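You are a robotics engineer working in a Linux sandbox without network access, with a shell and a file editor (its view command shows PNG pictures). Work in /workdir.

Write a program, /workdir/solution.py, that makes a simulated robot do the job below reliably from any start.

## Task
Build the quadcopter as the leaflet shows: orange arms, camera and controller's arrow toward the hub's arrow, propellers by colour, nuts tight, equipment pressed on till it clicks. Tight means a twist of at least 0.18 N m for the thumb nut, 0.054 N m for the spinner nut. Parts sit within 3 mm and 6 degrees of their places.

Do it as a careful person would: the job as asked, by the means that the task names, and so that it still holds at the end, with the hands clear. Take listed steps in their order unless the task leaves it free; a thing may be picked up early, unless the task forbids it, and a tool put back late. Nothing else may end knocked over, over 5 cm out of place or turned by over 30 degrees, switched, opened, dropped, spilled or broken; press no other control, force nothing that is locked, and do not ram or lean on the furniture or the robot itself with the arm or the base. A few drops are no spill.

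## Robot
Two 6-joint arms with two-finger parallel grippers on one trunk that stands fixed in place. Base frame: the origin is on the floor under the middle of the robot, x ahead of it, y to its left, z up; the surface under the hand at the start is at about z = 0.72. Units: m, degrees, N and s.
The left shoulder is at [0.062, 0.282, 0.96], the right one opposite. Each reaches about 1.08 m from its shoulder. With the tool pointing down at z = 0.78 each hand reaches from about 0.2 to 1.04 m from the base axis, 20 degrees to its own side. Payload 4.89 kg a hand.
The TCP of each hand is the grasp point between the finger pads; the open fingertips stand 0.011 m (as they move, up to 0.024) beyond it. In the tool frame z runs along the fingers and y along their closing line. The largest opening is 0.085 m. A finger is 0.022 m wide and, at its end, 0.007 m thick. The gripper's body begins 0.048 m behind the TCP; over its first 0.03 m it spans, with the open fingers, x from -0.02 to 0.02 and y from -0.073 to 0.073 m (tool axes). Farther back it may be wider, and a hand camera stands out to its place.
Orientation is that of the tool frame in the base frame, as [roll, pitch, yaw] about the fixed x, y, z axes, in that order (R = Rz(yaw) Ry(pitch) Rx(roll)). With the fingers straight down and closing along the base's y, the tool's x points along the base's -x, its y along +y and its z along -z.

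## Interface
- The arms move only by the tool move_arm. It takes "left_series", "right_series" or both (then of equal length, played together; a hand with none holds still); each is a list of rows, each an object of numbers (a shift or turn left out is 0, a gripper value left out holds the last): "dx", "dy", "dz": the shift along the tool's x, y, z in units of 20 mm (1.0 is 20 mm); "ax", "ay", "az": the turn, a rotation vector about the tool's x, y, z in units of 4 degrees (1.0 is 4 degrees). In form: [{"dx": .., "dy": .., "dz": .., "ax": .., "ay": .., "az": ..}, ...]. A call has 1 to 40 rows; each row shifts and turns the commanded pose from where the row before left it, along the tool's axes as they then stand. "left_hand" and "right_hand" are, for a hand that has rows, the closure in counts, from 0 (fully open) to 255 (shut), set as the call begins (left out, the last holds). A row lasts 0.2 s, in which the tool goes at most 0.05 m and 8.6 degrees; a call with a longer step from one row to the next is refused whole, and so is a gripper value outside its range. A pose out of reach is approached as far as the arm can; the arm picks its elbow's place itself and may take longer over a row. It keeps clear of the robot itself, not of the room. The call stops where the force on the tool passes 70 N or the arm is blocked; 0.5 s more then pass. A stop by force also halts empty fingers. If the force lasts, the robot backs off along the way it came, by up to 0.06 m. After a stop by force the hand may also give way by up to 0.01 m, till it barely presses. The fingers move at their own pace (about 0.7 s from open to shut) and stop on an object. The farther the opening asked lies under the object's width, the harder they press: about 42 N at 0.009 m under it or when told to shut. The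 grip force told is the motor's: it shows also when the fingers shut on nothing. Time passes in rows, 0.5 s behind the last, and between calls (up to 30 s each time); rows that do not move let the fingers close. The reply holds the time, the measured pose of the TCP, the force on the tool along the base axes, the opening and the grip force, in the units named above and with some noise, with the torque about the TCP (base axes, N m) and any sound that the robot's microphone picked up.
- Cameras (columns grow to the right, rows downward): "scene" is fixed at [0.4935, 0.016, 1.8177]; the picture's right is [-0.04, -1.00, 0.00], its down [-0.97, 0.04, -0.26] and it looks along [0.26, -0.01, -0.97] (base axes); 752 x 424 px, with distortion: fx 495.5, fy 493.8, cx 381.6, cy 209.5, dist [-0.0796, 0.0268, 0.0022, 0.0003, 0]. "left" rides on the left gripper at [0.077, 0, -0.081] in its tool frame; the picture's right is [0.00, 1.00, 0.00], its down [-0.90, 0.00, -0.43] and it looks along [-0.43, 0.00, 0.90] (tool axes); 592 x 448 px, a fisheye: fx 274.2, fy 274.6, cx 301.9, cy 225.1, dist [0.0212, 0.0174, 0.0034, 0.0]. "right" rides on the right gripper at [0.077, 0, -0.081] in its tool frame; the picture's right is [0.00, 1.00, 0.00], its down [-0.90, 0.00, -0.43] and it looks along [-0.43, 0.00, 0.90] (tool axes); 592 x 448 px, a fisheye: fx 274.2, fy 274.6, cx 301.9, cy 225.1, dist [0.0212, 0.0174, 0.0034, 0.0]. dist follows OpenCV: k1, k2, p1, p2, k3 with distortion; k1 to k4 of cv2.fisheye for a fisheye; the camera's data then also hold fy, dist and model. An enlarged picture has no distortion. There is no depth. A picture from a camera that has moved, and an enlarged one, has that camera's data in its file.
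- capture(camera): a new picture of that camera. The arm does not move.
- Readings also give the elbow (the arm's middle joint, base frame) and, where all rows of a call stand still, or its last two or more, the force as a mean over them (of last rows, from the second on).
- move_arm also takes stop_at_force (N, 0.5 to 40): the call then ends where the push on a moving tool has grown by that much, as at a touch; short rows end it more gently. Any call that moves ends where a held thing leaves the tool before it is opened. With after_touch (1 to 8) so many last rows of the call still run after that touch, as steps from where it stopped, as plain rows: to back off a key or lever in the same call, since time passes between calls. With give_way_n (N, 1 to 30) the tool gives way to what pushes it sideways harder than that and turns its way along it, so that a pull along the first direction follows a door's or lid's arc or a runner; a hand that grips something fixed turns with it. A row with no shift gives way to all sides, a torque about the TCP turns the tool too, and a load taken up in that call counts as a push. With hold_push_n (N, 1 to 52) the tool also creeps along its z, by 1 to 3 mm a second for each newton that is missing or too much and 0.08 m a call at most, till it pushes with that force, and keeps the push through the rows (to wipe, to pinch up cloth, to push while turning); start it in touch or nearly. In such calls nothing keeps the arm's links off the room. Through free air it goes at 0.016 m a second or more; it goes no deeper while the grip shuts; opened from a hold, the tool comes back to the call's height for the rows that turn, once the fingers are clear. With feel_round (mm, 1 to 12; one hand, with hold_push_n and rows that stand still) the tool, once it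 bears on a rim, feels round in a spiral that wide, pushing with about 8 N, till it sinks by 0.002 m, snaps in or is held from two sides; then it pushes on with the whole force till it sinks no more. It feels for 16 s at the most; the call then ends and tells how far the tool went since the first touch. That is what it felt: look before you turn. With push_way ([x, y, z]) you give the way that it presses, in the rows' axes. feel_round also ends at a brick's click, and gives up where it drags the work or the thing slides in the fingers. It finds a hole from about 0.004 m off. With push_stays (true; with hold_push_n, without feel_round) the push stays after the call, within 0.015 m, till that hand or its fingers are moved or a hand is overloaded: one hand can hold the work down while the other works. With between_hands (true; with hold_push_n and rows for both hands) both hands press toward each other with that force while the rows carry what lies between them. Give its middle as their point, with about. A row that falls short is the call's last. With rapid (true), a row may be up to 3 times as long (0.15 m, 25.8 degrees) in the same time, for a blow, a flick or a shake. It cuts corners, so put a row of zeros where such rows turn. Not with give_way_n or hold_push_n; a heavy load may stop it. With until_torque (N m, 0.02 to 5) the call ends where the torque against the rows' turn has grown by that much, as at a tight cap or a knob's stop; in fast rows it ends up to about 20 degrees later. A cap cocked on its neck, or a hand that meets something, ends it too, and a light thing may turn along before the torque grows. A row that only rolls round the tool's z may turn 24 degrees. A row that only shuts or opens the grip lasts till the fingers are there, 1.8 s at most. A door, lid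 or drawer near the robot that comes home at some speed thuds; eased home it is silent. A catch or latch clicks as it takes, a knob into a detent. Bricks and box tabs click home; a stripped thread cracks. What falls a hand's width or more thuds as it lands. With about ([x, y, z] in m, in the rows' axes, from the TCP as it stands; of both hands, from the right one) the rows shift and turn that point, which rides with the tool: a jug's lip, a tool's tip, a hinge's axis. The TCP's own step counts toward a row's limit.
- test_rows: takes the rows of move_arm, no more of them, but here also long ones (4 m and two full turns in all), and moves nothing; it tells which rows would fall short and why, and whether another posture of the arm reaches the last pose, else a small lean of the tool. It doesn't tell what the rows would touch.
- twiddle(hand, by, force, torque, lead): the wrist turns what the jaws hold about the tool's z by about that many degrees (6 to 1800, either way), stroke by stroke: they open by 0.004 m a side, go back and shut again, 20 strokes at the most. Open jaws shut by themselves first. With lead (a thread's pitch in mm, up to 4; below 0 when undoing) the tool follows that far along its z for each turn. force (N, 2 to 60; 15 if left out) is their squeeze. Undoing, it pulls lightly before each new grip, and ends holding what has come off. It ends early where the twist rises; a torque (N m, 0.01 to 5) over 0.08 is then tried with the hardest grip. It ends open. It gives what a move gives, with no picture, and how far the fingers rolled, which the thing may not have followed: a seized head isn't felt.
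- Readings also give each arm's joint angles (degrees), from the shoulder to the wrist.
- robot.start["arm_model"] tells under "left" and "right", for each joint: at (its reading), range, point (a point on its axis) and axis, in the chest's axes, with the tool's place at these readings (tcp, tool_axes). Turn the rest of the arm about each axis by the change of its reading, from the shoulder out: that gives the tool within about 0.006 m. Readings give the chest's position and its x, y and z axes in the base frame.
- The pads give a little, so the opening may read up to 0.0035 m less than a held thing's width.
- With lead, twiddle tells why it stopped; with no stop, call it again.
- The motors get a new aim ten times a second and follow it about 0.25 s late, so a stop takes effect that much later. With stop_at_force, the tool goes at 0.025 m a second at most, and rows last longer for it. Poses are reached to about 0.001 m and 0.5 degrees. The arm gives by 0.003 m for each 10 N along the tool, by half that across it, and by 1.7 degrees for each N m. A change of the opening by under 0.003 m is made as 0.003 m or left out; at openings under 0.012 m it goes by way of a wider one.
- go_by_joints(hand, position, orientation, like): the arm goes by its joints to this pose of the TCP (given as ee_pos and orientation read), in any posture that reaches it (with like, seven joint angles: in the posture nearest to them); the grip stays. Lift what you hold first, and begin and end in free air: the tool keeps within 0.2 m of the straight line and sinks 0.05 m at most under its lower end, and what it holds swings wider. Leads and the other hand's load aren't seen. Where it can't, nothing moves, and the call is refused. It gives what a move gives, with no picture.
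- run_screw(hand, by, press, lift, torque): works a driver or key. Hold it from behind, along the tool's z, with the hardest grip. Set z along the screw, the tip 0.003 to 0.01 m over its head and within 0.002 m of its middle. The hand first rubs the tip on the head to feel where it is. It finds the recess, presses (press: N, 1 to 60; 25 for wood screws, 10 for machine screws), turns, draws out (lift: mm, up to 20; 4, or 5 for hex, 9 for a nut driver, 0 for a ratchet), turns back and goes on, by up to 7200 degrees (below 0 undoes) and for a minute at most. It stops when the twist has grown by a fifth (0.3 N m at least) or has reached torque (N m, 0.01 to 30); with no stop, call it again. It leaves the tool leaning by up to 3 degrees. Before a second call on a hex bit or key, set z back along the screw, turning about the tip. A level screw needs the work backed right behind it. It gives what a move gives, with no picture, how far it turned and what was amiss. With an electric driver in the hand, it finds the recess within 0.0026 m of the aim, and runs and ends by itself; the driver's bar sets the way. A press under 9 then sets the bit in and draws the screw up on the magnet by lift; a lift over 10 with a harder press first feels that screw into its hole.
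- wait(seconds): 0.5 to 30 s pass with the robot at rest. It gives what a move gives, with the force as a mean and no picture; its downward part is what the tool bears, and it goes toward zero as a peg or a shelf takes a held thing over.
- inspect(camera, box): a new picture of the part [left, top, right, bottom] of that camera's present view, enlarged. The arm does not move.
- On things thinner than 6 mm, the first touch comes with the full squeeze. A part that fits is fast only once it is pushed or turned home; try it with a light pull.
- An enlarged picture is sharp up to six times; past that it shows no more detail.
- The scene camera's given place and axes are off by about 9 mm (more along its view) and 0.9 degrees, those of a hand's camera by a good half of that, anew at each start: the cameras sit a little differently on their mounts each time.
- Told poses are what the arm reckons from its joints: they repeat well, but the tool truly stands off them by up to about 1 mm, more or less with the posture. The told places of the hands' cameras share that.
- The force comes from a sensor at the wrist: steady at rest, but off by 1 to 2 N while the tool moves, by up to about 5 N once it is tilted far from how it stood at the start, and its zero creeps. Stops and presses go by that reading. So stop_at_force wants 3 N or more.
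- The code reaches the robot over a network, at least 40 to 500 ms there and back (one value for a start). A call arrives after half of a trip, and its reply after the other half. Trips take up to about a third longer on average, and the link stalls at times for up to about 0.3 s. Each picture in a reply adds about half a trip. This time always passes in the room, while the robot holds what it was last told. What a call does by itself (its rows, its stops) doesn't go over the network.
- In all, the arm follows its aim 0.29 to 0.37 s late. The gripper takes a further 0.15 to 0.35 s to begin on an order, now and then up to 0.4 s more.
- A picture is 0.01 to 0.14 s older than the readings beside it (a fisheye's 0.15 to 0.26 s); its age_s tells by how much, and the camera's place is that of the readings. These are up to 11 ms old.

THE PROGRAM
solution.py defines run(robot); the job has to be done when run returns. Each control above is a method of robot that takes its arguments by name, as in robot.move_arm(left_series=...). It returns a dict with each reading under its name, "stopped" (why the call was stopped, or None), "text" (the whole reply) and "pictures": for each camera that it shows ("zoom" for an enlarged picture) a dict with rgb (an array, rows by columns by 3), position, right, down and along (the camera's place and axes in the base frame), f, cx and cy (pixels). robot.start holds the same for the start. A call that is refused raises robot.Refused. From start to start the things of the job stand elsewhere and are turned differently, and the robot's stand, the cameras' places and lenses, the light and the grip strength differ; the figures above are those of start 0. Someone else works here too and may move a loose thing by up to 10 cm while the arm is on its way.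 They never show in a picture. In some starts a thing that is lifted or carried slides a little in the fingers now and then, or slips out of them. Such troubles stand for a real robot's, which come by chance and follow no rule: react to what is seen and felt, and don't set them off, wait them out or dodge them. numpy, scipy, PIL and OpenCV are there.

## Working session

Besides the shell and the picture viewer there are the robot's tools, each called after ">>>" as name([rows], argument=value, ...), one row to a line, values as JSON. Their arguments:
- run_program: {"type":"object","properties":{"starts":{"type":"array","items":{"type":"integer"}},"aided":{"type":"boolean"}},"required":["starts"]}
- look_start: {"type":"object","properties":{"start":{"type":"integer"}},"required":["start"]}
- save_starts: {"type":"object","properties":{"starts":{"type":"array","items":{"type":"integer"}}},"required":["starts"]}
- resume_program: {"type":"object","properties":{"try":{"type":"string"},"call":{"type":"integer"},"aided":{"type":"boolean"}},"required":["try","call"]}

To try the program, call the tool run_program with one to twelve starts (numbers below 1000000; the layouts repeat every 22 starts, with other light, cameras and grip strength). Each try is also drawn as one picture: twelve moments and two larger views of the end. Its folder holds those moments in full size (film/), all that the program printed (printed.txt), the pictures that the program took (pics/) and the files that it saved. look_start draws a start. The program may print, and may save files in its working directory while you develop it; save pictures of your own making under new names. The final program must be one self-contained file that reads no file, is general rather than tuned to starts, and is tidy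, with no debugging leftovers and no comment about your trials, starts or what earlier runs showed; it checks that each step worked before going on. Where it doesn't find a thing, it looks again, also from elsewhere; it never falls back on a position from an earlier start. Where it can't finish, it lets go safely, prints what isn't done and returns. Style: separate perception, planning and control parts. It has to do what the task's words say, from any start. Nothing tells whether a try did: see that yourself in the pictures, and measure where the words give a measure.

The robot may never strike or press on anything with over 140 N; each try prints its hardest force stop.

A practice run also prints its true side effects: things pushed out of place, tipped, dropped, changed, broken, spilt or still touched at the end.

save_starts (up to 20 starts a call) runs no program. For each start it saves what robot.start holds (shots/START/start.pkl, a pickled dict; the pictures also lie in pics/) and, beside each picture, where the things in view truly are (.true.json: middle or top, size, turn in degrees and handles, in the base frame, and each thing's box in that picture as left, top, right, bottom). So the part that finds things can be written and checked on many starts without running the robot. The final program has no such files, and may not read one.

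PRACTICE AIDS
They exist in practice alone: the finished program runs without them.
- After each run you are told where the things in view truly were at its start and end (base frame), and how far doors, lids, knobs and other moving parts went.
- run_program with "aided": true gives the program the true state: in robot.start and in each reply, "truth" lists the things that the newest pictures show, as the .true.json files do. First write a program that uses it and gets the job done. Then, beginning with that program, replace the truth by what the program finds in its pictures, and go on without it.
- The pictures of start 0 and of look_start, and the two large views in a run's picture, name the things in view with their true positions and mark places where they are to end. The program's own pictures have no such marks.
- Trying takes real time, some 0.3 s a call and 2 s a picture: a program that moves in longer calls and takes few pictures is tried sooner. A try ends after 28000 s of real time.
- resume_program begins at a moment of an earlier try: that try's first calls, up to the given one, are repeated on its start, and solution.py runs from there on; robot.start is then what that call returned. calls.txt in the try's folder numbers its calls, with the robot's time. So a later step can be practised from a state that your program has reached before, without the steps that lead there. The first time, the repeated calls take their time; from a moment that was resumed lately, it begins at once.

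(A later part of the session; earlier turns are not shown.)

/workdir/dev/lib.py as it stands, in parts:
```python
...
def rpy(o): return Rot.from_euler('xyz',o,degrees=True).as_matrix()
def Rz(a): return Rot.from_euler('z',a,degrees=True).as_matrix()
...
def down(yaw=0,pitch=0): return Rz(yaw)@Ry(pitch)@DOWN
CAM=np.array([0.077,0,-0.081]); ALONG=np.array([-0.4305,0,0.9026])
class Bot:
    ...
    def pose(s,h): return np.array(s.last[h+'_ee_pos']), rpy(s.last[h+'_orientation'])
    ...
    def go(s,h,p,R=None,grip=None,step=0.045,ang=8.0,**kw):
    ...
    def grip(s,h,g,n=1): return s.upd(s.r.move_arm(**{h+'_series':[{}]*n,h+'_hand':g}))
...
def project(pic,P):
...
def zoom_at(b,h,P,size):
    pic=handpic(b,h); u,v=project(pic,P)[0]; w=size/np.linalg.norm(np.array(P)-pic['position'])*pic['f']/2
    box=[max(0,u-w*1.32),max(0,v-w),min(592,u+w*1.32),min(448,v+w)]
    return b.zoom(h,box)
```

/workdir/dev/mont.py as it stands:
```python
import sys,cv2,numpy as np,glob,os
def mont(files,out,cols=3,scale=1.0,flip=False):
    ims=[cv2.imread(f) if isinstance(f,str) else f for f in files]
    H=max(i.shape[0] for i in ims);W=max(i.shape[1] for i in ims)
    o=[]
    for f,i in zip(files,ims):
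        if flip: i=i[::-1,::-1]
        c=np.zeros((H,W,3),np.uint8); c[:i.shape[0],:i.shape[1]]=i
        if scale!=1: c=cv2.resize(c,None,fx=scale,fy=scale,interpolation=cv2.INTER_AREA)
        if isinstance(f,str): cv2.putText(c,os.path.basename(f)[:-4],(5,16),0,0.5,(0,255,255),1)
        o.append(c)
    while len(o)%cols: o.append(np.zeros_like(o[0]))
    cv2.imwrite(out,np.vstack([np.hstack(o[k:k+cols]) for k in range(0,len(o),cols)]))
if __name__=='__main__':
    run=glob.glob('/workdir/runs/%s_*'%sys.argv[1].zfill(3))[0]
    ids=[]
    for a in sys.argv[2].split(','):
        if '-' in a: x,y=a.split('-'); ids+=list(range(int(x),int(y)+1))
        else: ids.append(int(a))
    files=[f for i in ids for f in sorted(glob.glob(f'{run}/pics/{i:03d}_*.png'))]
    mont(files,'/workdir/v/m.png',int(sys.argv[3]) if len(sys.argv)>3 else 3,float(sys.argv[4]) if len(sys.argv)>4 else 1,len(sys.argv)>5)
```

View /workdir/v/m.png

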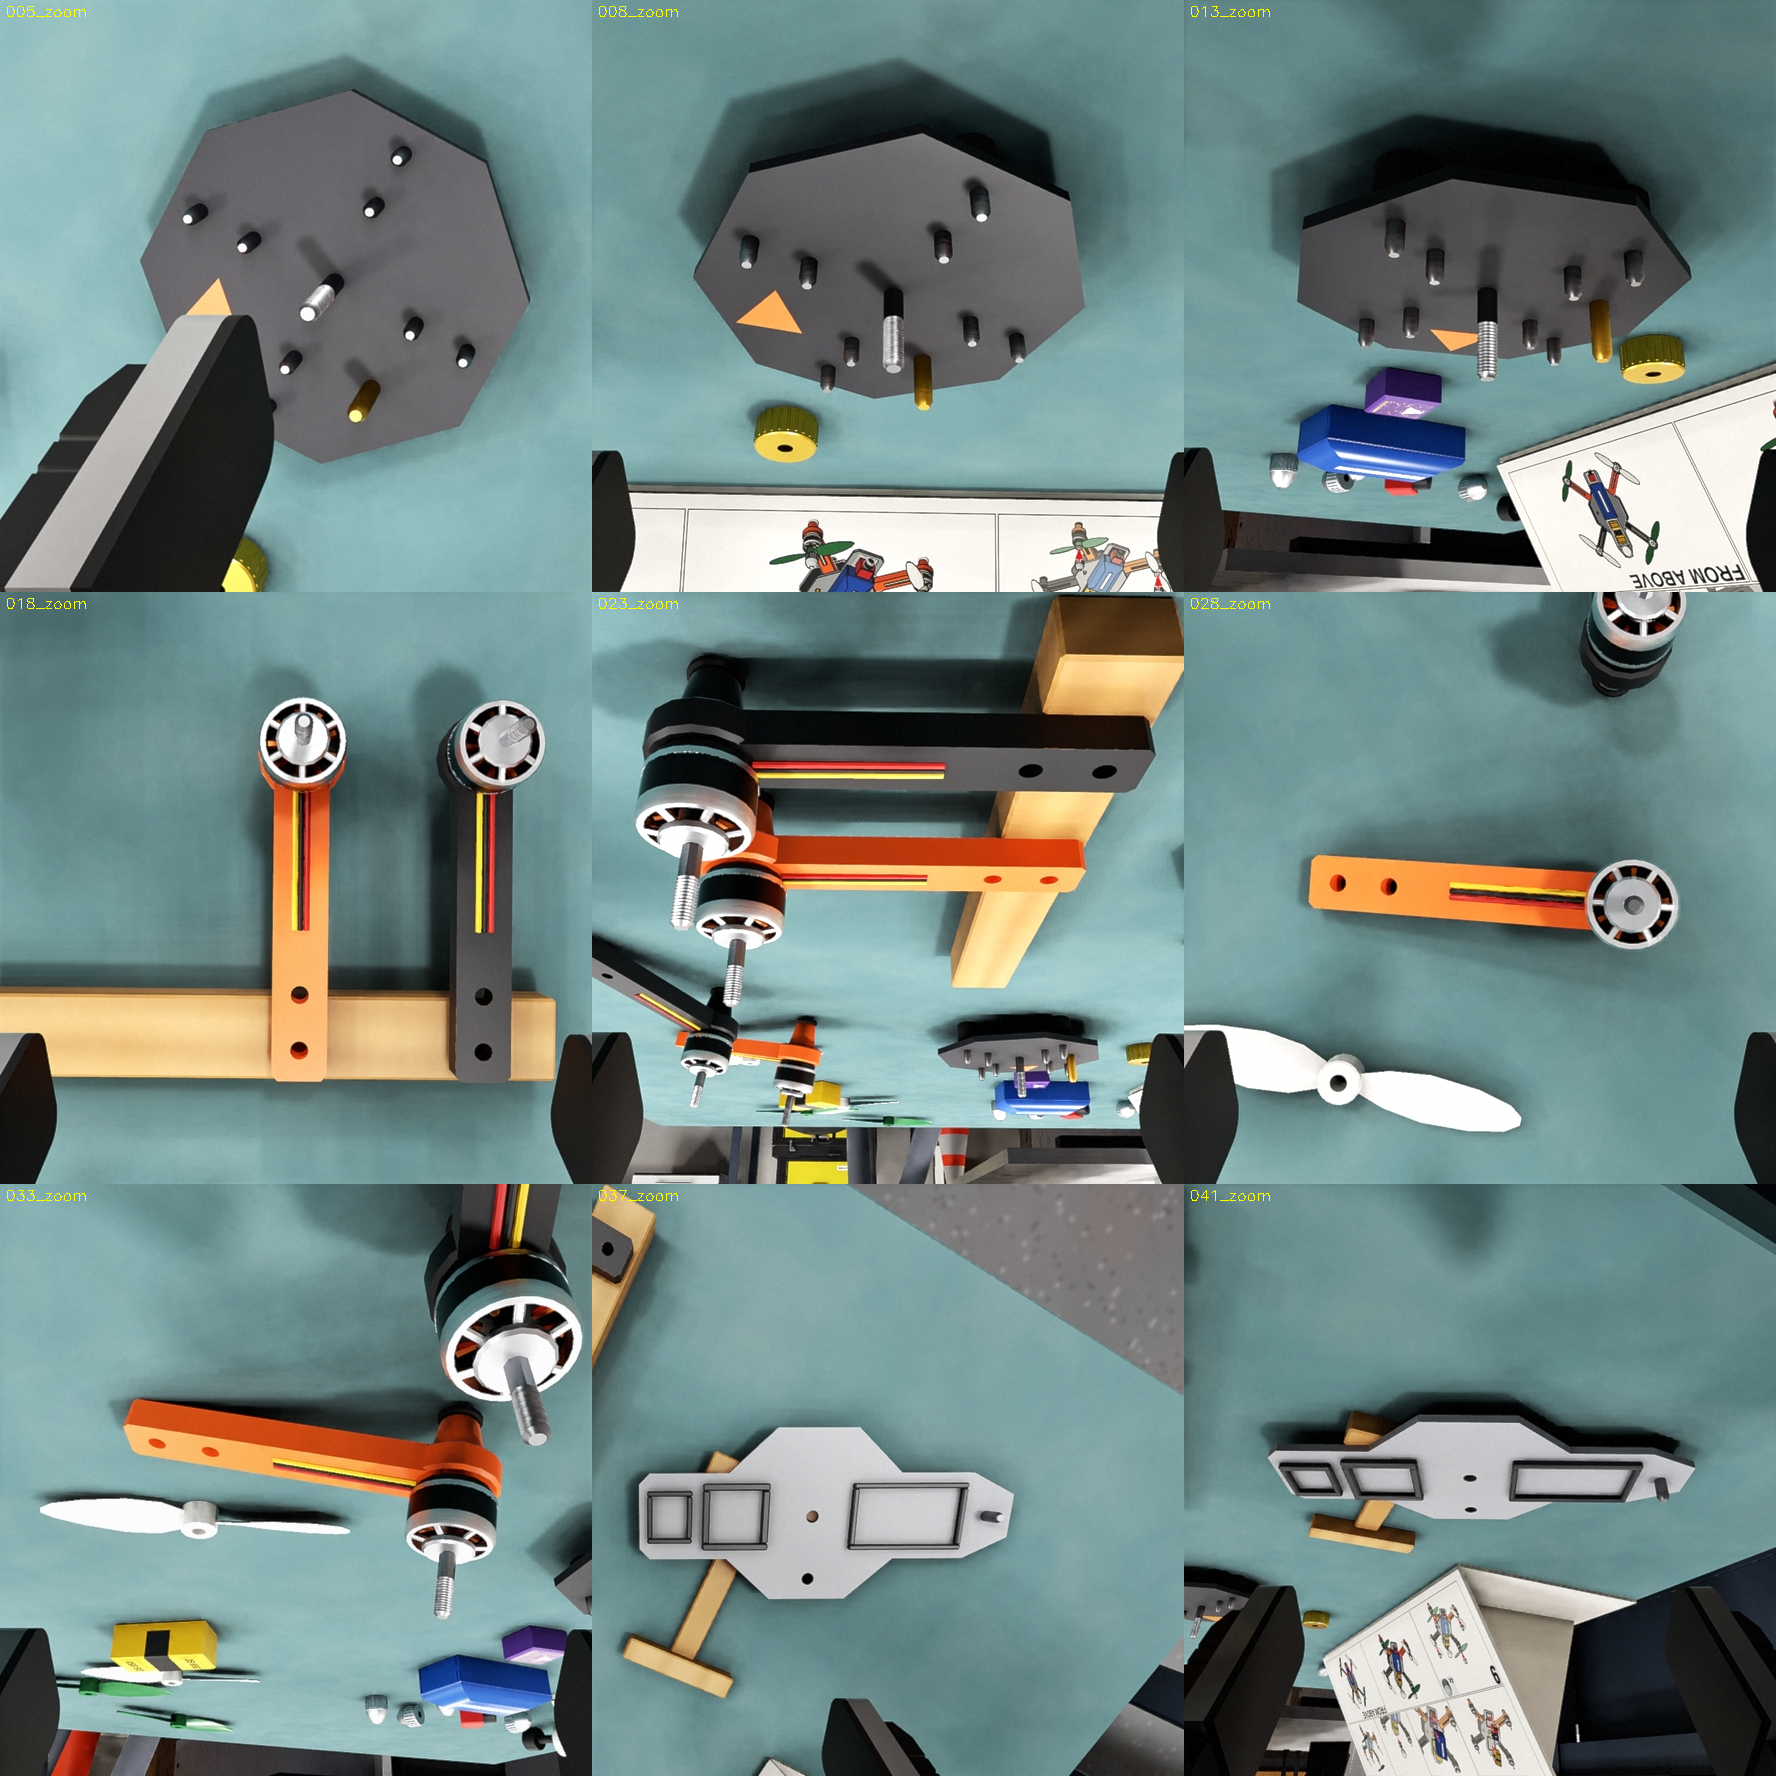

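```bash
cd /workdir; python3 dev/mont.py 6 51-116 4 0.8; cat runs/006_start0/pics/051_zoom.json
```

```text
{"position": [0.7882, -0.1811, 1.064], "right": [0.0004, 1.0, 0.0046], "down": [0.9852, -0.0012, 0.1714], "along": [0.1714, 0.0044, -0.9852], "f": 2208.5, "cx": -637.3, "cy": -483.8, "age_s": 0.168}
```

View /workdir/v/m.png

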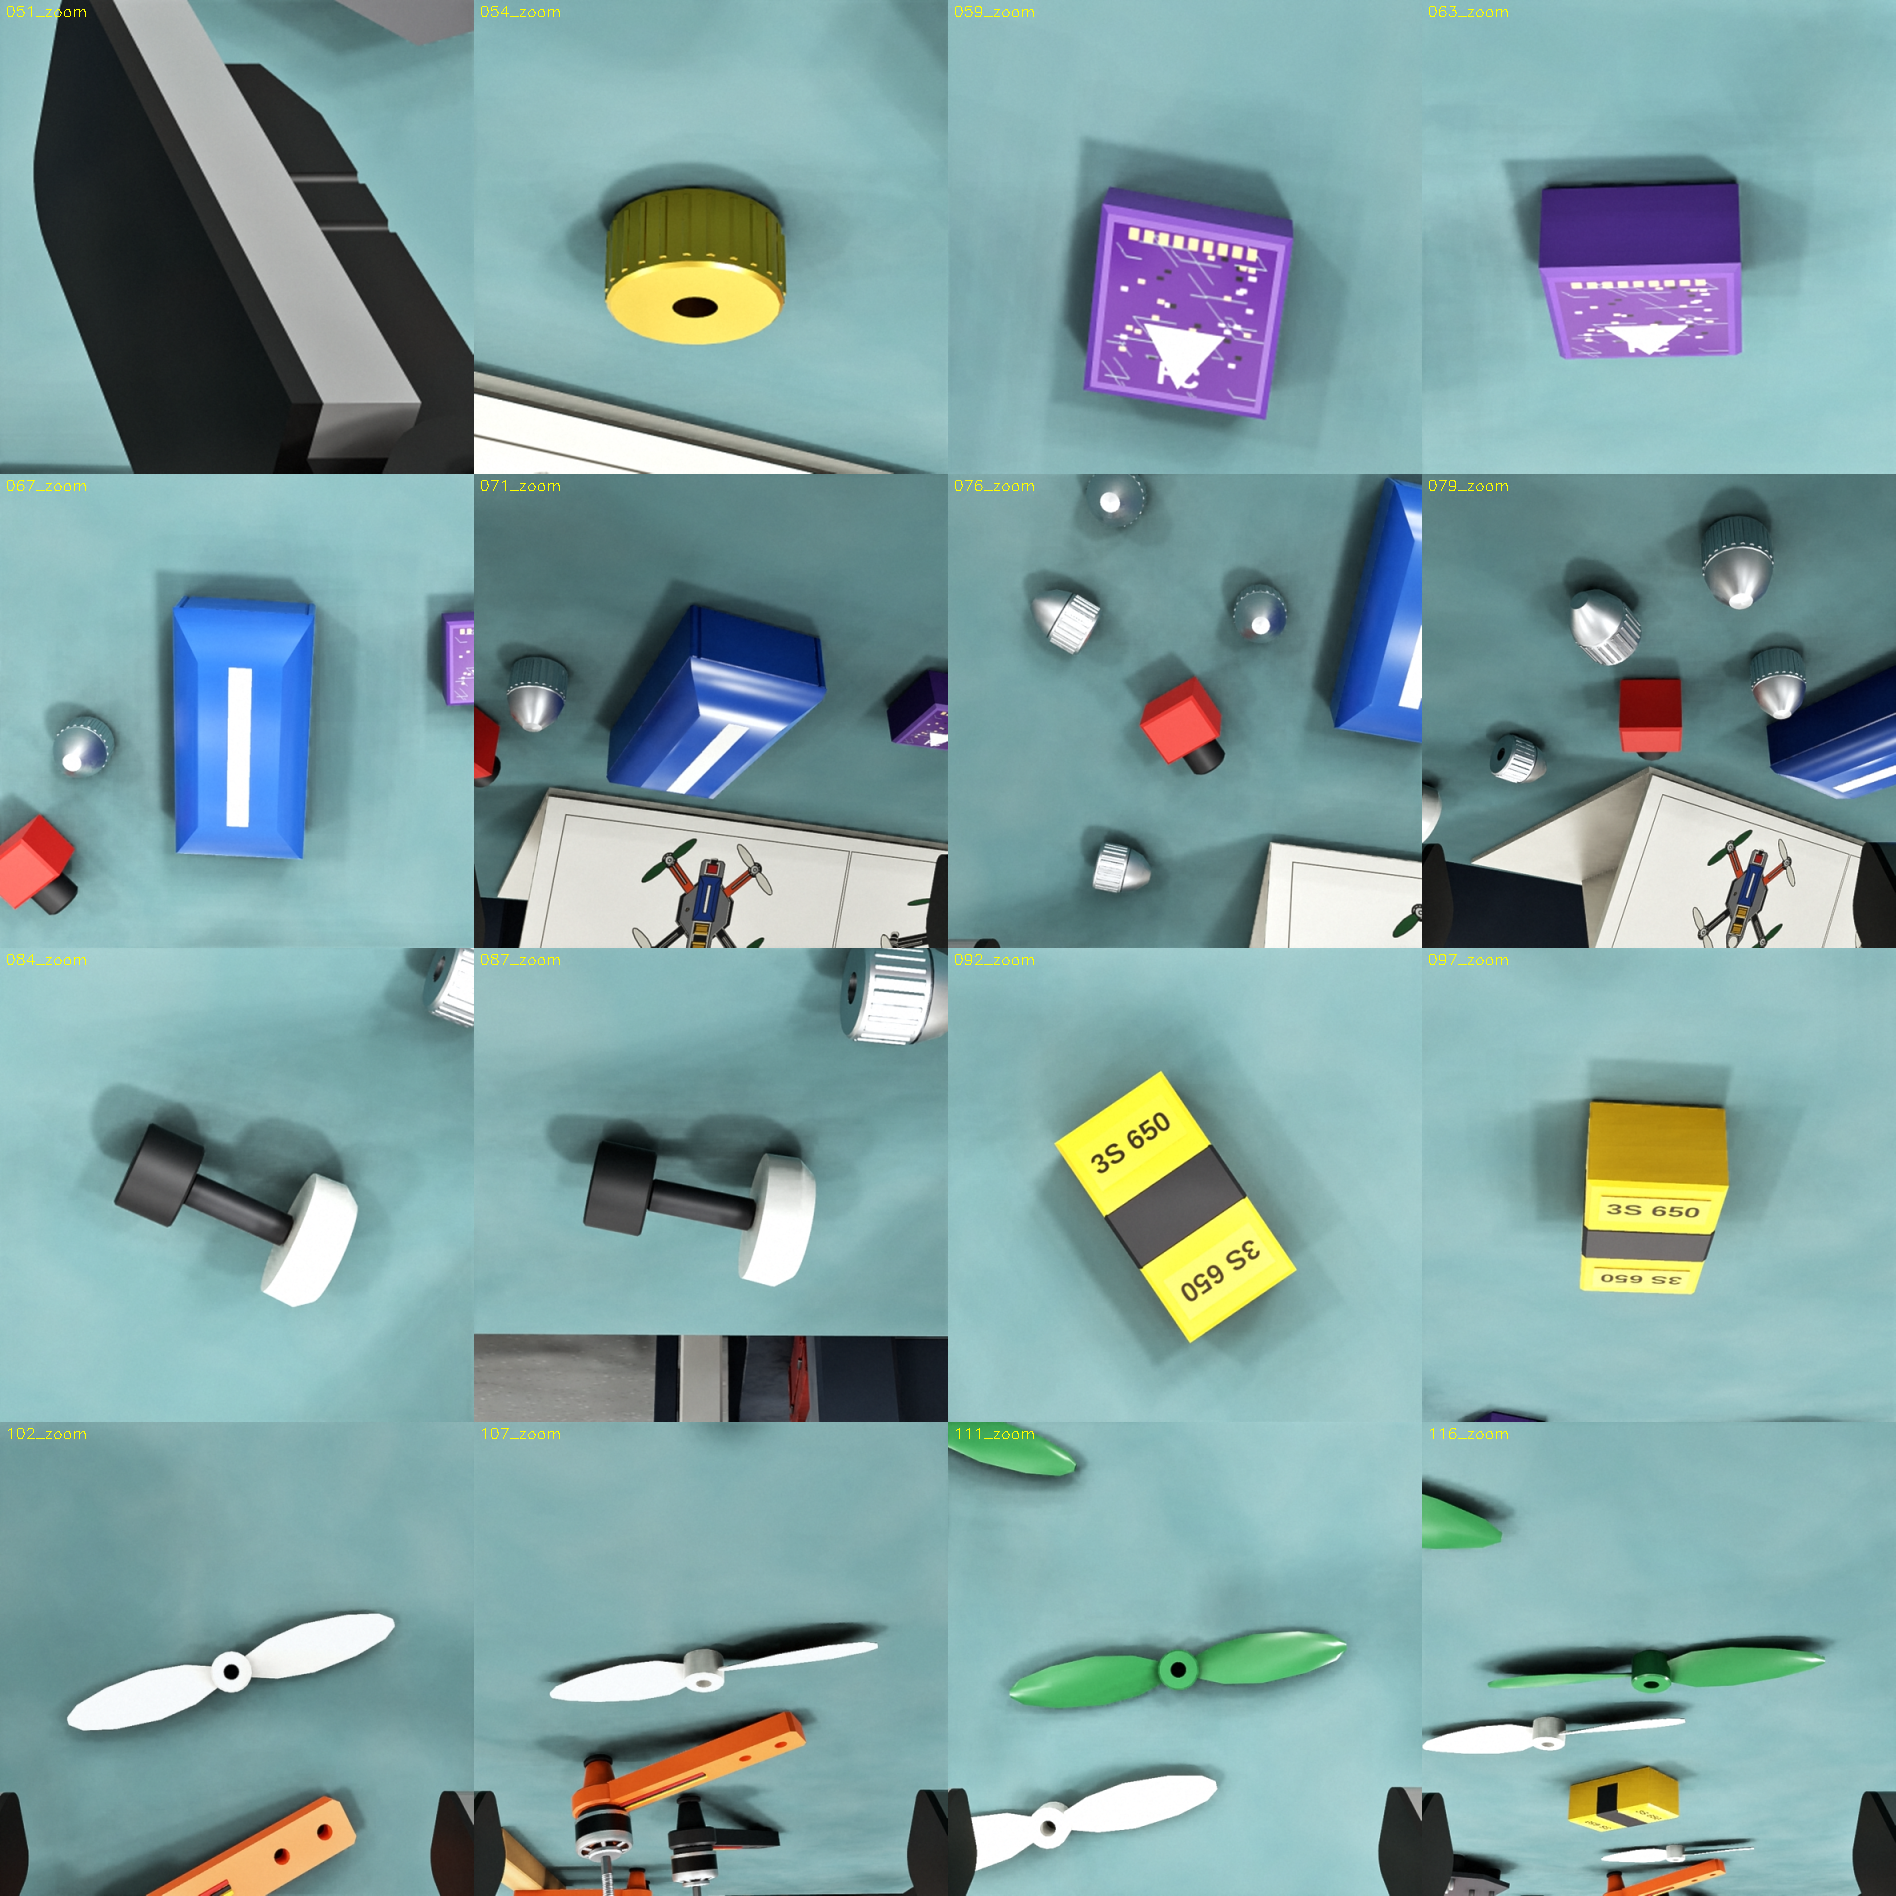

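```bash
cd /workdir; cat > dev/kin0.py <<'E'
import sys; sys.path.insert(0,'/workdir/dev')
from lib import *
import json
class Kin:
    def __init__(s,start,h):
        m=start['arm_model'][h]; u=[0,1,3,4,5,6]
        C=np.array(start['chest axes']).T; c=np.array(start['chest position'])
        s.q0=np.array(m['at'])[u]; s.rng=np.array(m['range'])[u]
        s.pt=np.array(m['point'])[u]@C.T+c; s.ax=np.array(m['axis'])[u]@C.T; s.ax/=np.linalg.norm(s.ax,axis=1)[:,None]
        s.tcp=C@np.array(m['tcp'])+c; s.R=C@np.array(m['tool_axes']).T
    def fk(s,q):
        R=np.eye(3);t=np.zeros(3);P=[];A=[]
        for i in range(6):
            P.append(R@s.pt[i]+t);A.append(R@s.ax[i])
            Ri=cv2.Rodrigues(s.ax[i]*np.radians(q[i]-s.q0[i]))[0]
            t=t+R@(s.pt[i]-Ri@s.pt[i]);R=R@Ri
        return R@s.tcp+t,R@s.R,np.array(P),np.array(A)
    def ik(s,p,R,q):
        q=np.array(q,float)
        for it in range(60):
            p1,R1,P,A=s.fk(q)
            e=np.r_[p-p1,0.3*cv2.Rodrigues(R@R1.T)[0][:,0]]
            if np.linalg.norm(e)<2e-4: return q
            J=np.vstack([np.cross(A,p1-P).T,0.3*A.T])
            d=np.degrees(np.linalg.solve(J.T@J+1e-5*np.eye(6),J.T@e)); d*=min(1,20/abs(d).max())
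            q=q+d; q[:5]=np.clip(q[:5],s.rng[:5,0],s.rng[:5,1]); q[2]=max(q[2],8)
        return None
if __name__=='__main__':
    for st in range(20):
        S=pickle.load(open(f'/workdir/shots/{st}/start.pkl','rb'))
        K={h:Kin(S,h) for h in ('left','right')}
        things={}
        for c in ('scene','left','right'):
            for t in json.load(open(f'/workdir/shots/{st}/pics/000_{c}.true.json'))['things']: things[(t['name'],tuple(t['centre']))]=t
        out=[]
        for t in things.values():
            best=(99,'')
            for h,k in K.items():
                p=np.array(t['centre']);p[2]=0.745
                az=np.degrees(np.arctan2(*(p-k.pt[0])[1::-1]))
                for tilt in range(0,70,5):
                    if k.ik(p,down(az,-tilt),k.q0) is not None: best=min(best,(tilt,h,round(az))); break
            if best[0]>0: out.append(f"{t['name'].split()[-1]} {t['centre'][:2]} rel{(t['yaw']-90-best[2]+90)%180-90:.0f} tilt{best[0]}{best[1][0]}")
        print(st,np.round(K['left'].pt[0],3),' | '.join(out))
E
python3 dev/kin0.py
```

```text
0 [0.06 0.42 0.96] deck [0.988, 0.333] rel32 tilt5l | nut [0.977, -0.026] rel27 tilt20r | camera [0.983, -0.277] rel29 tilt5r | mast [1.118, -0.336] rel87 tilt50r
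1 [0.06 0.42 0.96] deck [0.998, 0.317] rel-27 tilt5l | nut [0.95, -0.048] rel56 tilt10r | camera [1.037, -0.321] rel-52 tilt15r | canopy [1.042, -0.508] rel-23 tilt20r
2 [0.06 0.42 0.96] canopy [1.037, -0.495] rel-2 tilt15r
3 [0.06 0.42 0.96] 
4 [0.06 0.42 0.96] canopy [0.994, -0.468] rel-49 tilt5r
5 [0.06 0.42 0.96] controller [0.899, -0.011] rel76 tilt5l | camera [1.014, -0.3] rel-28 tilt10r
6 [0.06 0.42 0.96] mast [1.032, -0.295] rel10 tilt15r
7 [0.06 0.42 0.96] 
8 [0.06 0.42 0.96] deck [0.994, 0.373] rel6 tilt5l | canopy [0.949, -0.145] rel70 tilt5r
9 [0.06 0.42 0.96] camera [1.04, -0.373] rel-51 tilt15r
10 [0.06 0.42 0.96] 
11 [0.06 0.42 0.96] deck [1.015, 0.356] rel-7 tilt10l | nut [0.944, 0.086] rel17 tilt5l | battery [0.986, -0.315] rel53 tilt5r | mast [0.944, -0.097] rel77 tilt5r
12 [0.06 0.42 0.96] deck [1.072, 0.212] rel9 tilt35l | controller [0.99, -0.215] rel29 tilt10r | camera [1.043, -0.37] rel82 tilt20r | mast [0.971, -0.004] rel-47 tilt20r
13 [0.06 0.42 0.96] battery [1.087, -0.465] rel-46 tilt30r | camera [1.028, -0.435] rel-86 tilt15r
14 [0.06 0.42 0.96] battery [1.046, -0.279] rel-53 tilt20r | canopy [1.048, -0.38] rel25 tilt20r
15 [0.06 0.42 0.96] deck [1.046, 0.238] rel-38 tilt25l | canopy [1.071, -0.532] rel66 tilt30r
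16 [0.06 0.42 0.96] battery [1.038, -0.334] rel-11 tilt15r
17 [0.06 0.42 0.96] deck [1.043, 0.237] rel12 tilt20l | nut [0.916, -0.031] rel54 tilt5r
18 [0.06 0.42 0.96] deck [1.056, 0.256] rel42 tilt25l | canopy [1.086, -0.572] rel70 tilt35r | mast [1.04, -0.452] rel-70 tilt15r
19 [0.06 0.42 0.96] deck [1.008, 0.383] rel-5 tilt10l | battery [1.015, -0.233] rel-45 tilt15r
```

```bash
cd /workdir; cat > solution.py <<'E'
import sys; sys.path.insert(0,'/workdir/dev')
from lib import *
from kin0 import Kin
import time
def run(robot):
    b=Bot(robot); t0=time.time(); log=[]
    K={h:Kin(robot.start,h) for h in ('left','right')}
    def keep(tag,h,r):
        log.append(dict(tag=tag,hand=h,pic=list(r['pictures'].values())[0],pose=b.pose(h),q=b.last[h+'_joint angles'],width=b.last[h+'_width']))
    def settle(h): b.grip(h,0)
    def views(h,tag,P,size,vs,d=0.2):
        for yaw,el in vs:
            R=down(yaw,25.5-(90-el))
            tgt=np.array(P)-R@(CAM+ALONG*d)
            q=K[h].ik(tgt,R,K[h].q0)
            if q is None or abs(q[5])>170 or tgt[0]>0.9: continue
            p,R0=b.pose(h)
            if p[2]<0.87: b.go(h,[p[0],p[1],0.88])
            b.go(h,[tgt[0],tgt[1],max(0.88,tgt[2])],R)
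            b.go(h,tgt,R); settle(h)
            keep(tag,h,zoom_at(b,h,P,size))
    T=b.truth
    for h,s in (('left',1),('right',-1)):
        for x,y in ((0.58,0.42),(0.80,0.42),(0.80,0.14),(0.58,0.14)):
            b.go(h,[x,y*s,1.0],down(0,-5 if x>0.7 else 5)); settle(h); keep('survey',h,robot.capture(camera=h))
        b.go(h,[0.5,0.5*s,1.05],down())
    V=[(-70,60),(0,30),(0,75),(70,60)]
    views('left','hub',T('hub')['centre'],0.11,[(-130,64),(-90,45),(-45,64),(0,30),(0,80),(45,64),(90,64)])
    views('left','arm0',T('arm',0)['centre'],0.12,V)
    views('left','arm2',T('arm',2)['centre'],0.12,V)
    views('left','deck',T('deck')['centre'],0.2,V)
    views('left','thumb',T('thumb')['centre'],0.05,V)
    b.go('left',[0.5,0.5,1.05],down())
    views('right','hub',T('hub')['centre'],0.11,[(130,64),(90,45),(45,64),(0,30),(0,80),(-45,64),(-90,64)])
    for n,sz in (('controller',0.05),('canopy',0.1),('nose',0.05),('mast',0.07),('battery',0.07),('propeller',0.12)):
        views('right',n,T(n)['centre'],sz,V)
    pickle.dump(dict(log=log,truth=robot.start['truth']),open('log.pkl','wb'))
    print(time.time()-t0)
E
```

```text
(no output)
```

>>> run_program(starts=[7,6,2], aided=true)

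```text
start 7: the program ran to its end; ended at 337 s after 270 calls; force stops 0; side effects: none; picture: runs/007_start7/film.png
truly, at the start (base frame, m): quadcopter hub middle [0.714, -0.046, 0.743], turned -85.0 degrees; motor arm middle [0.585, 0.096, 0.748], turned 113.0 degrees; motor arm middle [0.537, 0.389, 0.748], turned 9.0 degrees; motor arm middle [0.652, 0.232, 0.755], turned 175.0 degrees; motor arm middle [0.71, 0.427, 0.748], turned 158.0 degrees; top deck middle [0.86, 0.363, 0.736], turned 18.0 degrees; small propeller middle [0.65, -0.182, 0.725], turned 123.0 degrees; small propeller middle [0.617, -0.381, 0.725], turned 15.0 degrees; small propeller middle [0.475, -0.238, 0.725], turned -41.0 degrees; small propeller middle [0.711, -0.481, 0.725], turned -20.0 degrees; thumb nut middle [0.782, 0.1, 0.726], turned -79.0 degrees; flight controller middle [0.789, -0.27, 0.727], turned -153.0 degrees; small battery middle [0.851, -0.484, 0.731], turned -94.0 degrees; nose camera middle [0.896, -0.329, 0.731], turned -5.0 degrees; snap canopy middle [0.976, -0.347, 0.734], turned 0.0 degrees; compass mast middle [0.81, -0.165, 0.734], turned 122.0 degrees
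truly, at the end (base frame, m): quadcopter hub middle [0.714, -0.046, 0.743], turned -85.0 degrees; motor arm middle [0.585, 0.096, 0.748], turned 113.0 degrees; motor arm middle [0.537, 0.389, 0.748], turned 9.0 degrees; motor arm middle [0.652, 0.232, 0.755], turned 175.0 degrees; motor arm middle [0.71, 0.427, 0.748], turned 158.0 degrees; top deck middle [0.86, 0.363, 0.736], turned 18.0 degrees; small propeller middle [0.65, -0.182, 0.725], turned 123.0 degrees; small propeller middle [0.617, -0.381, 0.725], turned 15.0 degrees; small propeller middle [0.475, -0.238, 0.725], turned -41.0 degrees; small propeller middle [0.711, -0.481, 0.725], turned -20.0 degrees; thumb nut middle [0.782, 0.1, 0.726], turned -79.0 degrees; flight controller middle [0.789, -0.27, 0.727], turned -153.0 degrees; small battery middle [0.851, -0.484, 0.731], turned -94.0 degrees; nose camera middle [0.896, -0.329, 0.731], turned -5.0 degrees; snap canopy middle [0.976, -0.347, 0.734], turned 0.0 degrees; compass mast middle [0.81, -0.165, 0.734], turned 122.0 degrees
422.4772365093231

start 6: the program ran to its end; ended at 291 s after 255 calls; force stops 0; side effects: none; picture: runs/007_start6/film.png
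truly, at the start (base frame, m): quadcopter hub middle [0.738, -0.004, 0.743], turned 2.0 degrees; motor arm middle [0.606, 0.054, 0.748], turned 87.0 degrees; motor arm middle [0.438, 0.237, 0.748], turned 7.0 degrees; motor arm middle [0.721, 0.316, 0.755], turned -175.0 degrees; motor arm middle [0.585, 0.347, 0.748], turned 70.0 degrees; top deck middle [0.885, 0.353, 0.74], turned 0.0 degrees; small propeller middle [0.634, -0.144, 0.725], turned 133.0 degrees; small propeller middle [0.589, -0.318, 0.725], turned -2.0 degrees; small propeller middle [0.621, -0.257, 0.725], turned -16.0 degrees; small propeller middle [0.592, -0.423, 0.725], turned 153.0 degrees; thumb nut middle [0.863, 0.112, 0.726], turned -108.0 degrees; flight controller middle [0.84, -0.148, 0.727], turned 150.0 degrees; small battery middle [0.775, 0.131, 0.731], turned 23.0 degrees; nose camera middle [0.868, -0.281, 0.731], turned -59.0 degrees; snap canopy middle [0.907, -0.449, 0.734], turned -84.0 degrees; compass mast middle [1.032, -0.295, 0.734], turned 107.0 degrees
truly, at the end (base frame, m): quadcopter hub middle [0.738, -0.004, 0.743], turned 2.0 degrees; motor arm middle [0.606, 0.054, 0.748], turned 87.0 degrees; motor arm middle [0.438, 0.237, 0.748], turned 7.0 degrees; motor arm middle [0.721, 0.316, 0.755], turned -175.0 degrees; motor arm middle [0.585, 0.347, 0.748], turned 70.0 degrees; top deck middle [0.885, 0.353, 0.74], turned 0.0 degrees; small propeller middle [0.634, -0.144, 0.725], turned 133.0 degrees; small propeller middle [0.589, -0.318, 0.725], turned -2.0 degrees; small propeller middle [0.621, -0.257, 0.725], turned -16.0 degrees; small propeller middle [0.592, -0.423, 0.725], turned 153.0 degrees; thumb nut middle [0.863, 0.112, 0.726], turned -108.0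 degrees; flight controller middle [0.84, -0.148, 0.727], turned 150.0 degrees; small battery middle [0.775, 0.131, 0.731], turned 23.0 degrees; nose camera middle [0.868, -0.281, 0.731], turned -59.0 degrees; snap canopy middle [0.907, -0.449, 0.734], turned -84.0 degrees; compass mast middle [1.032, -0.295, 0.734], turned 107.0 degrees
378.02584195137024

start 2: the program ran to its end; ended at 303 s after 270 calls; force stops 0; side effects: none; picture: runs/007_start2/film.png
truly, at the start (base frame, m): quadcopter hub middle [0.722, -0.039, 0.743], turned 109.0 degrees; motor arm middle [0.586, 0.169, 0.748], turned 35.0 degrees; motor arm middle [0.702, 0.303, 0.755], turned -178.0 degrees; motor arm middle [0.695, 0.201, 0.748], turned 85.0 degrees; motor arm middle [0.576, 0.344, 0.748], turned -113.0 degrees; top deck middle [0.865, 0.367, 0.738], turned 169.0 degrees; small propeller middle [0.572, -0.199, 0.725], turned 69.0 degrees; small propeller middle [0.727, -0.398, 0.725], turned 25.0 degrees; small propeller middle [0.632, -0.314, 0.725], turned 4.0 degrees; small propeller middle [0.838, -0.482, 0.725], turned -15.0 degrees; thumb nut middle [0.836, 0.036, 0.726], turned -176.0 degrees; flight controller middle [0.757, -0.178, 0.727], turned 98.0 degrees; small battery middle [0.855, -0.047, 0.731], turned -146.0 degrees; nose camera middle [0.756, -0.25, 0.731], turned -70.0 degrees; snap canopy middle [1.037, -0.495, 0.734], turned -96.0 degrees; compass mast middle [0.751, 0.068, 0.734], turned -101.0 degrees
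truly, at the end (base frame, m): quadcopter hub middle [0.722, -0.039, 0.743], turned 109.0 degrees; motor arm middle [0.586, 0.169, 0.748], turned 35.0 degrees; motor arm middle [0.702, 0.303, 0.755], turned -178.0 degrees; motor arm middle [0.695, 0.201, 0.748], turned 85.0 degrees; motor arm middle [0.576, 0.344, 0.748], turned -113.0 degrees; top deck middle [0.865, 0.367, 0.738], turned 169.0 degrees; small propeller middle [0.572, -0.199, 0.725], turned 69.0 degrees; small propeller middle [0.727, -0.398, 0.725], turned 25.0 degrees; small propeller middle [0.632, -0.314, 0.725], turned 4.0 degrees; small propeller middle [0.838, -0.482, 0.725], turned -15.0 degrees; thumb nut middle [0.836, 0.036, 0.726], turned -176.0 degrees; flight controller middle [0.757, -0.178, 0.727], turned 98.0 degrees; small battery middle [0.855, -0.047, 0.731], turned -146.0 degrees; nose camera middle [0.756, -0.25, 0.731], turned -70.0 degrees; snap canopy middle [1.037, -0.495, 0.734], turned -96.0 degrees; compass mast middle [0.751, 0.068, 0.734], turned -101.0 degrees
392.32273149490356
```

```bash
cd /workdir; ls runs
```

```text
002_start1
003_start4
004_start4
005_start4
006_start0
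007_start2
007_start6
007_start7
```

```bash
cd /workdir
python3 - <<'E'
import pickle,cv2,numpy as np,sys
sys.path.insert(0,'dev')
from mont import mont
ims=[]
for s in (7,6,2):
    L=pickle.load(open(f'runs/007_start{s}/log.pkl','rb'))['log']
    import collections; print(collections.Counter(l['tag'] for l in L))
    sv=[l for l in L if l['tag']=='survey']
    ims+=[sv[i]['pic']['rgb'][:,:,::-1] for i in (1,4,5)]
mont(ims,'v/m.png',3,1,True)
E
```

```text
Counter({'hub': 14, 'survey': 8, 'arm0': 4, 'arm2': 4, 'deck': 4, 'thumb': 4, 'controller': 4, 'mast': 4, 'battery': 4, 'propeller': 4, 'nose': 3})
Counter({'hub': 14, 'survey': 8, 'arm0': 4, 'arm2': 4, 'deck': 4, 'thumb': 4, 'controller': 4, 'nose': 4, 'propeller': 4, 'battery': 3, 'canopy': 1})
Counter({'hub': 14, 'survey': 8, 'arm0': 4, 'arm2': 4, 'deck': 4, 'thumb': 4, 'controller': 4, 'nose': 4, 'mast': 4, 'propeller': 4, 'battery': 3})
```

View /workdir/v/m.png

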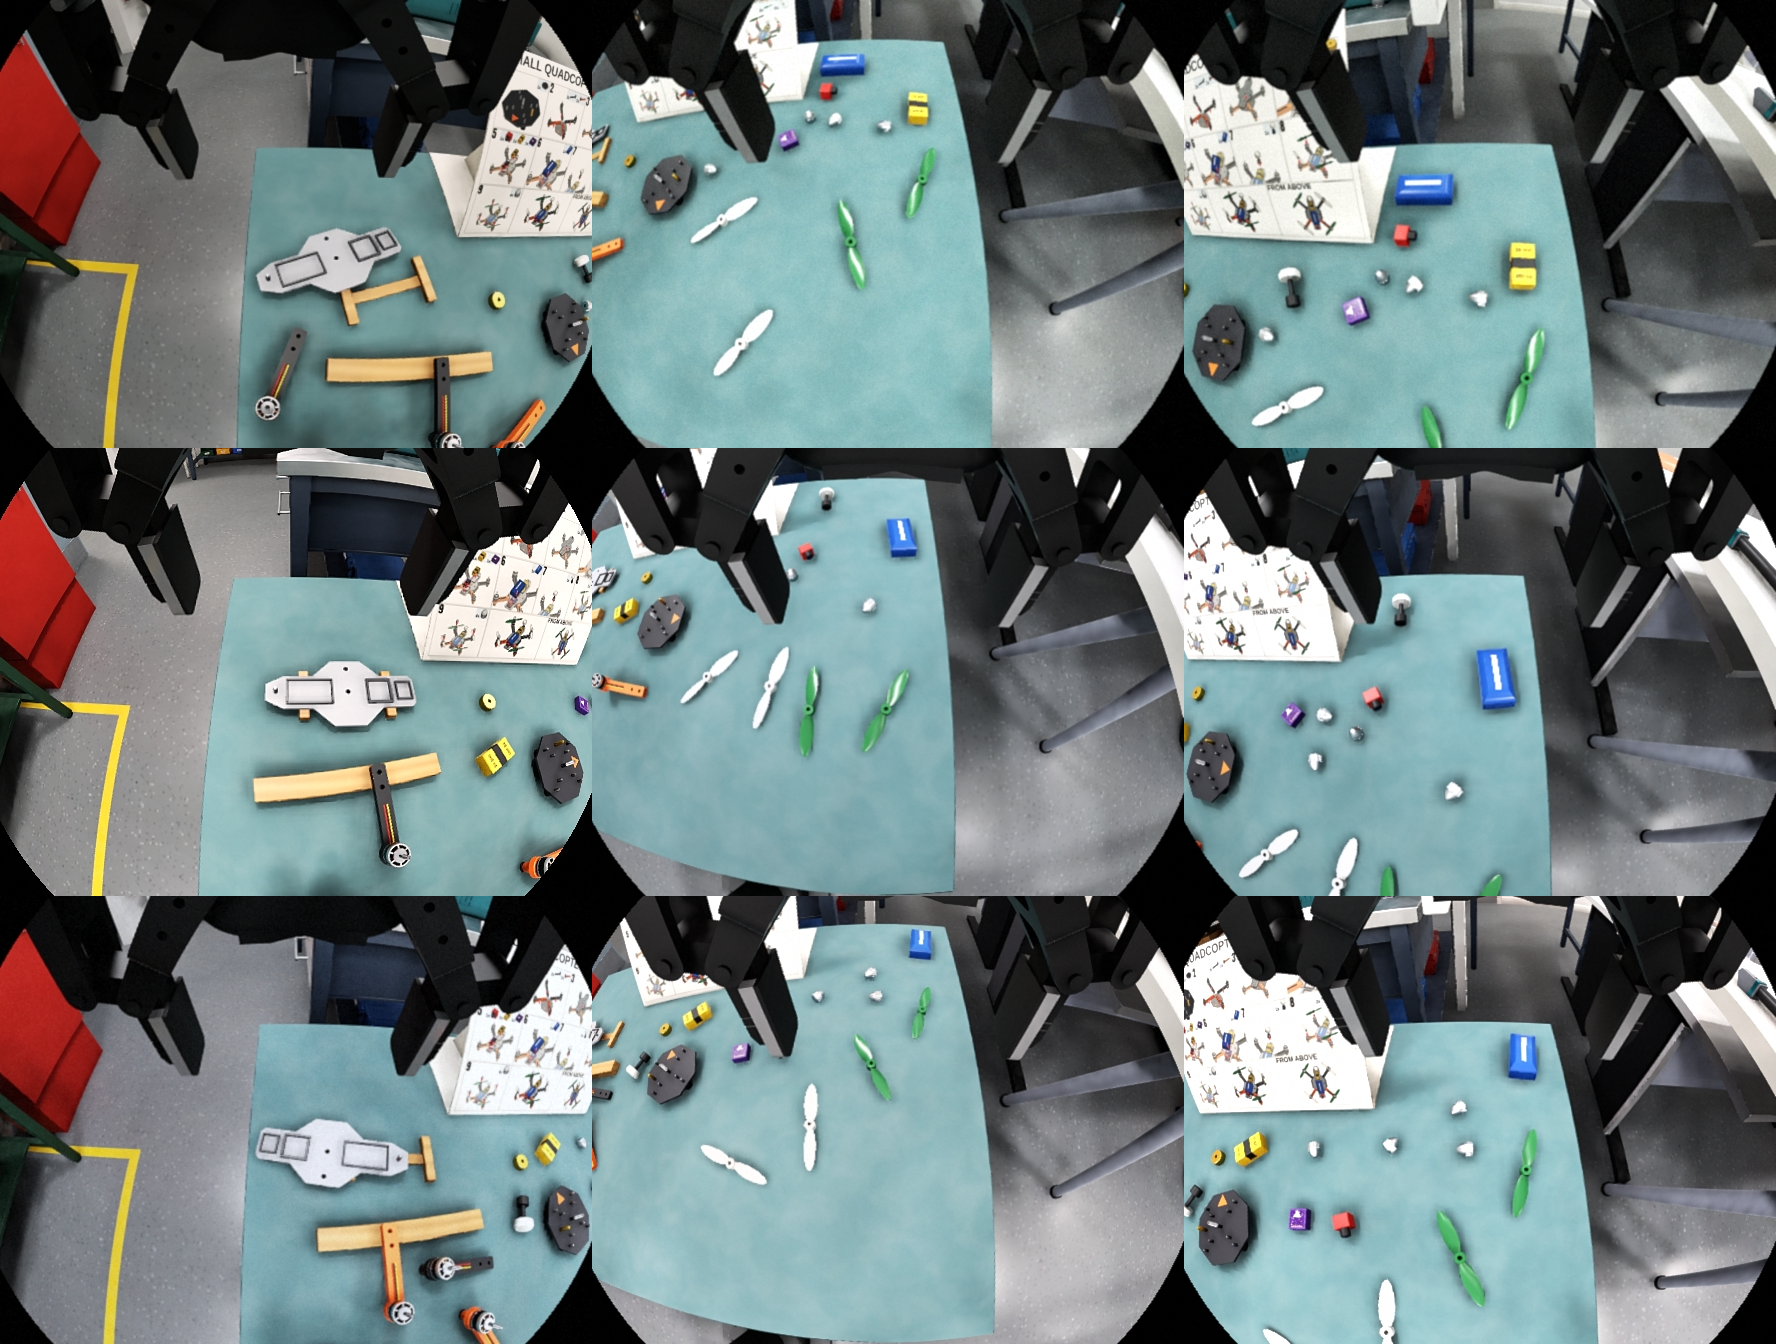

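```bash
cd /workdir; python3 - <<'E'
import pickle,sys
sys.path.insert(0,'dev')
from lib import *
for st in range(0,20,2):
    S=pickle.load(open(f'shots/{st}/start.pkl','rb'))
    o=[]
    for h in ('left','right'):
        p=S['pictures'][h];R=rpy(S[h+'_orientation'])
        o.append(f"{np.round(R.T@(p['position']-S[h+'_ee_pos'])*1000,1)} {np.round(R.T@p['along'],3)} f{p['f']} {p['cx']} {p['cy']} {p['rgb'].shape[:2]}")
    print(st,*o)
from mont import mont
def rect(pic,c,z,yaw,half,ppm):
    n=int(2*half*ppm); g=(np.arange(n)+0.5)/ppm-half
    X,Y=np.meshgrid(g,-g); P=np.stack([X.ravel(),Y.ravel(),0*X.ravel()],1)@Rz(yaw).T/1000+[c[0],c[1],z]
    uv=project(pic,P).reshape(n,n,2).astype(np.float32)
    im=cv2.remap(pic['rgb'][:,:,::-1],uv[...,0],uv[...,1],cv2.INTER_LINEAR)
    for k in range(-int(half//10)*10,int(half)+1,10):
        a=int((k+half)*ppm)
        for j in range(-int(half//10)*10,int(half)+1,10): cv2.circle(im,(a,int((j+half)*ppm)),2 if j or k else 4,(255,0,255),-1)
    return im
D=pickle.load(open('runs/007_start7/log.pkl','rb'))
T=lambda n,k=0:[t for t in D['truth'] if n in t['name']][k]
L=lambda tag:[l for l in D['log'] if l['tag']==tag]
D6=pickle.load(open('runs/007_start6/log.pkl','rb'))
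ims=[rect(L('hub')[4]['pic'],T('hub')['centre'],0.74,T('hub')['yaw']-90,70,6),rect(L('arm2')[2]['pic'],T('arm',2)['centre'],0.75,T('arm',2)['yaw'],70,6)]
D=D6
ims+=[rect(L('deck')[2]['pic'],T('deck')['centre'],0.736,T('deck')['yaw']-90,120,3.5),rect(L('propeller')[2]['pic'],T('prop')['centre'],0.727,T('prop')['yaw'],70,6)]
mont(ims,'v/m.png',2)
E
```

```text
0 [ 78.3   0.1 -81.3] [-0.431  0.001  0.902] f274.2 301.9 225.1 (448, 592) [ 77.3   0.2 -80.8] [-0.431  0.001  0.902] f274.2 301.9 225.1 (448, 592)
2 [ 76.8   1.3 -81.7] [-0.429  0.     0.903] f274.2 301.9 225.1 (448, 592) [ 76.8   0.2 -81.1] [-0.429  0.     0.903] f274.2 301.9 225.1 (448, 592)
4 [ 78.    0.3 -81.5] [-0.432  0.001  0.902] f274.2 301.9 225.1 (448, 592) [ 77.1   0.4 -81.3] [-0.432  0.002  0.902] f274.2 301.9 225.1 (448, 592)
6 [ 77.9   0.6 -81.5] [-0.43  -0.001  0.903] f274.2 301.9 225.1 (448, 592) [ 76.8   0.2 -81.6] [-0.429  0.     0.903] f274.2 301.9 225.1 (448, 592)
8 [ 78.2  -0.6 -81.5] [-0.43   0.     0.903] f274.2 301.9 225.1 (448, 592) [ 77.1   0.2 -81.1] [-0.43   0.001  0.903] f274.2 301.9 225.1 (448, 592)
10 [ 75.6   0.1 -81.6] [-0.43   0.001  0.903] f274.2 301.9 225.1 (448, 592) [ 76.8  -0.4 -81. ] [-0.432  0.     0.902] f274.2 301.9 225.1 (448, 592)
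12 [ 76.1   0.8 -81.6] [-0.431  0.001  0.903] f274.2 301.9 225.1 (448, 592) [ 76.6  -0.1 -81.3] [-0.429 -0.     0.903] f274.2 301.9 225.1 (448, 592)
14 [ 77.9   0.9 -81.5] [-0.429 -0.001  0.903] f274.2 301.9 225.1 (448, 592) [ 77.1   0.5 -81.1] [-0.43  -0.002  0.902] f274.2 301.9 225.1 (448, 592)
16 [ 78.2  -0.5 -81.4] [-0.431 -0.002  0.902] f274.2 301.9 225.1 (448, 592) [ 77.2   0.1 -81.2] [-0.43  -0.002  0.903] f274.2 301.9 225.1 (448, 592)
18 [ 76.2   1.4 -81.6] [-0.43   0.001  0.903] f274.2 301.9 225.1 (448, 592) [ 76.4   0.1 -80.8] [-0.43   0.001  0.903] f274.2 301.9 225.1 (448, 592)
```

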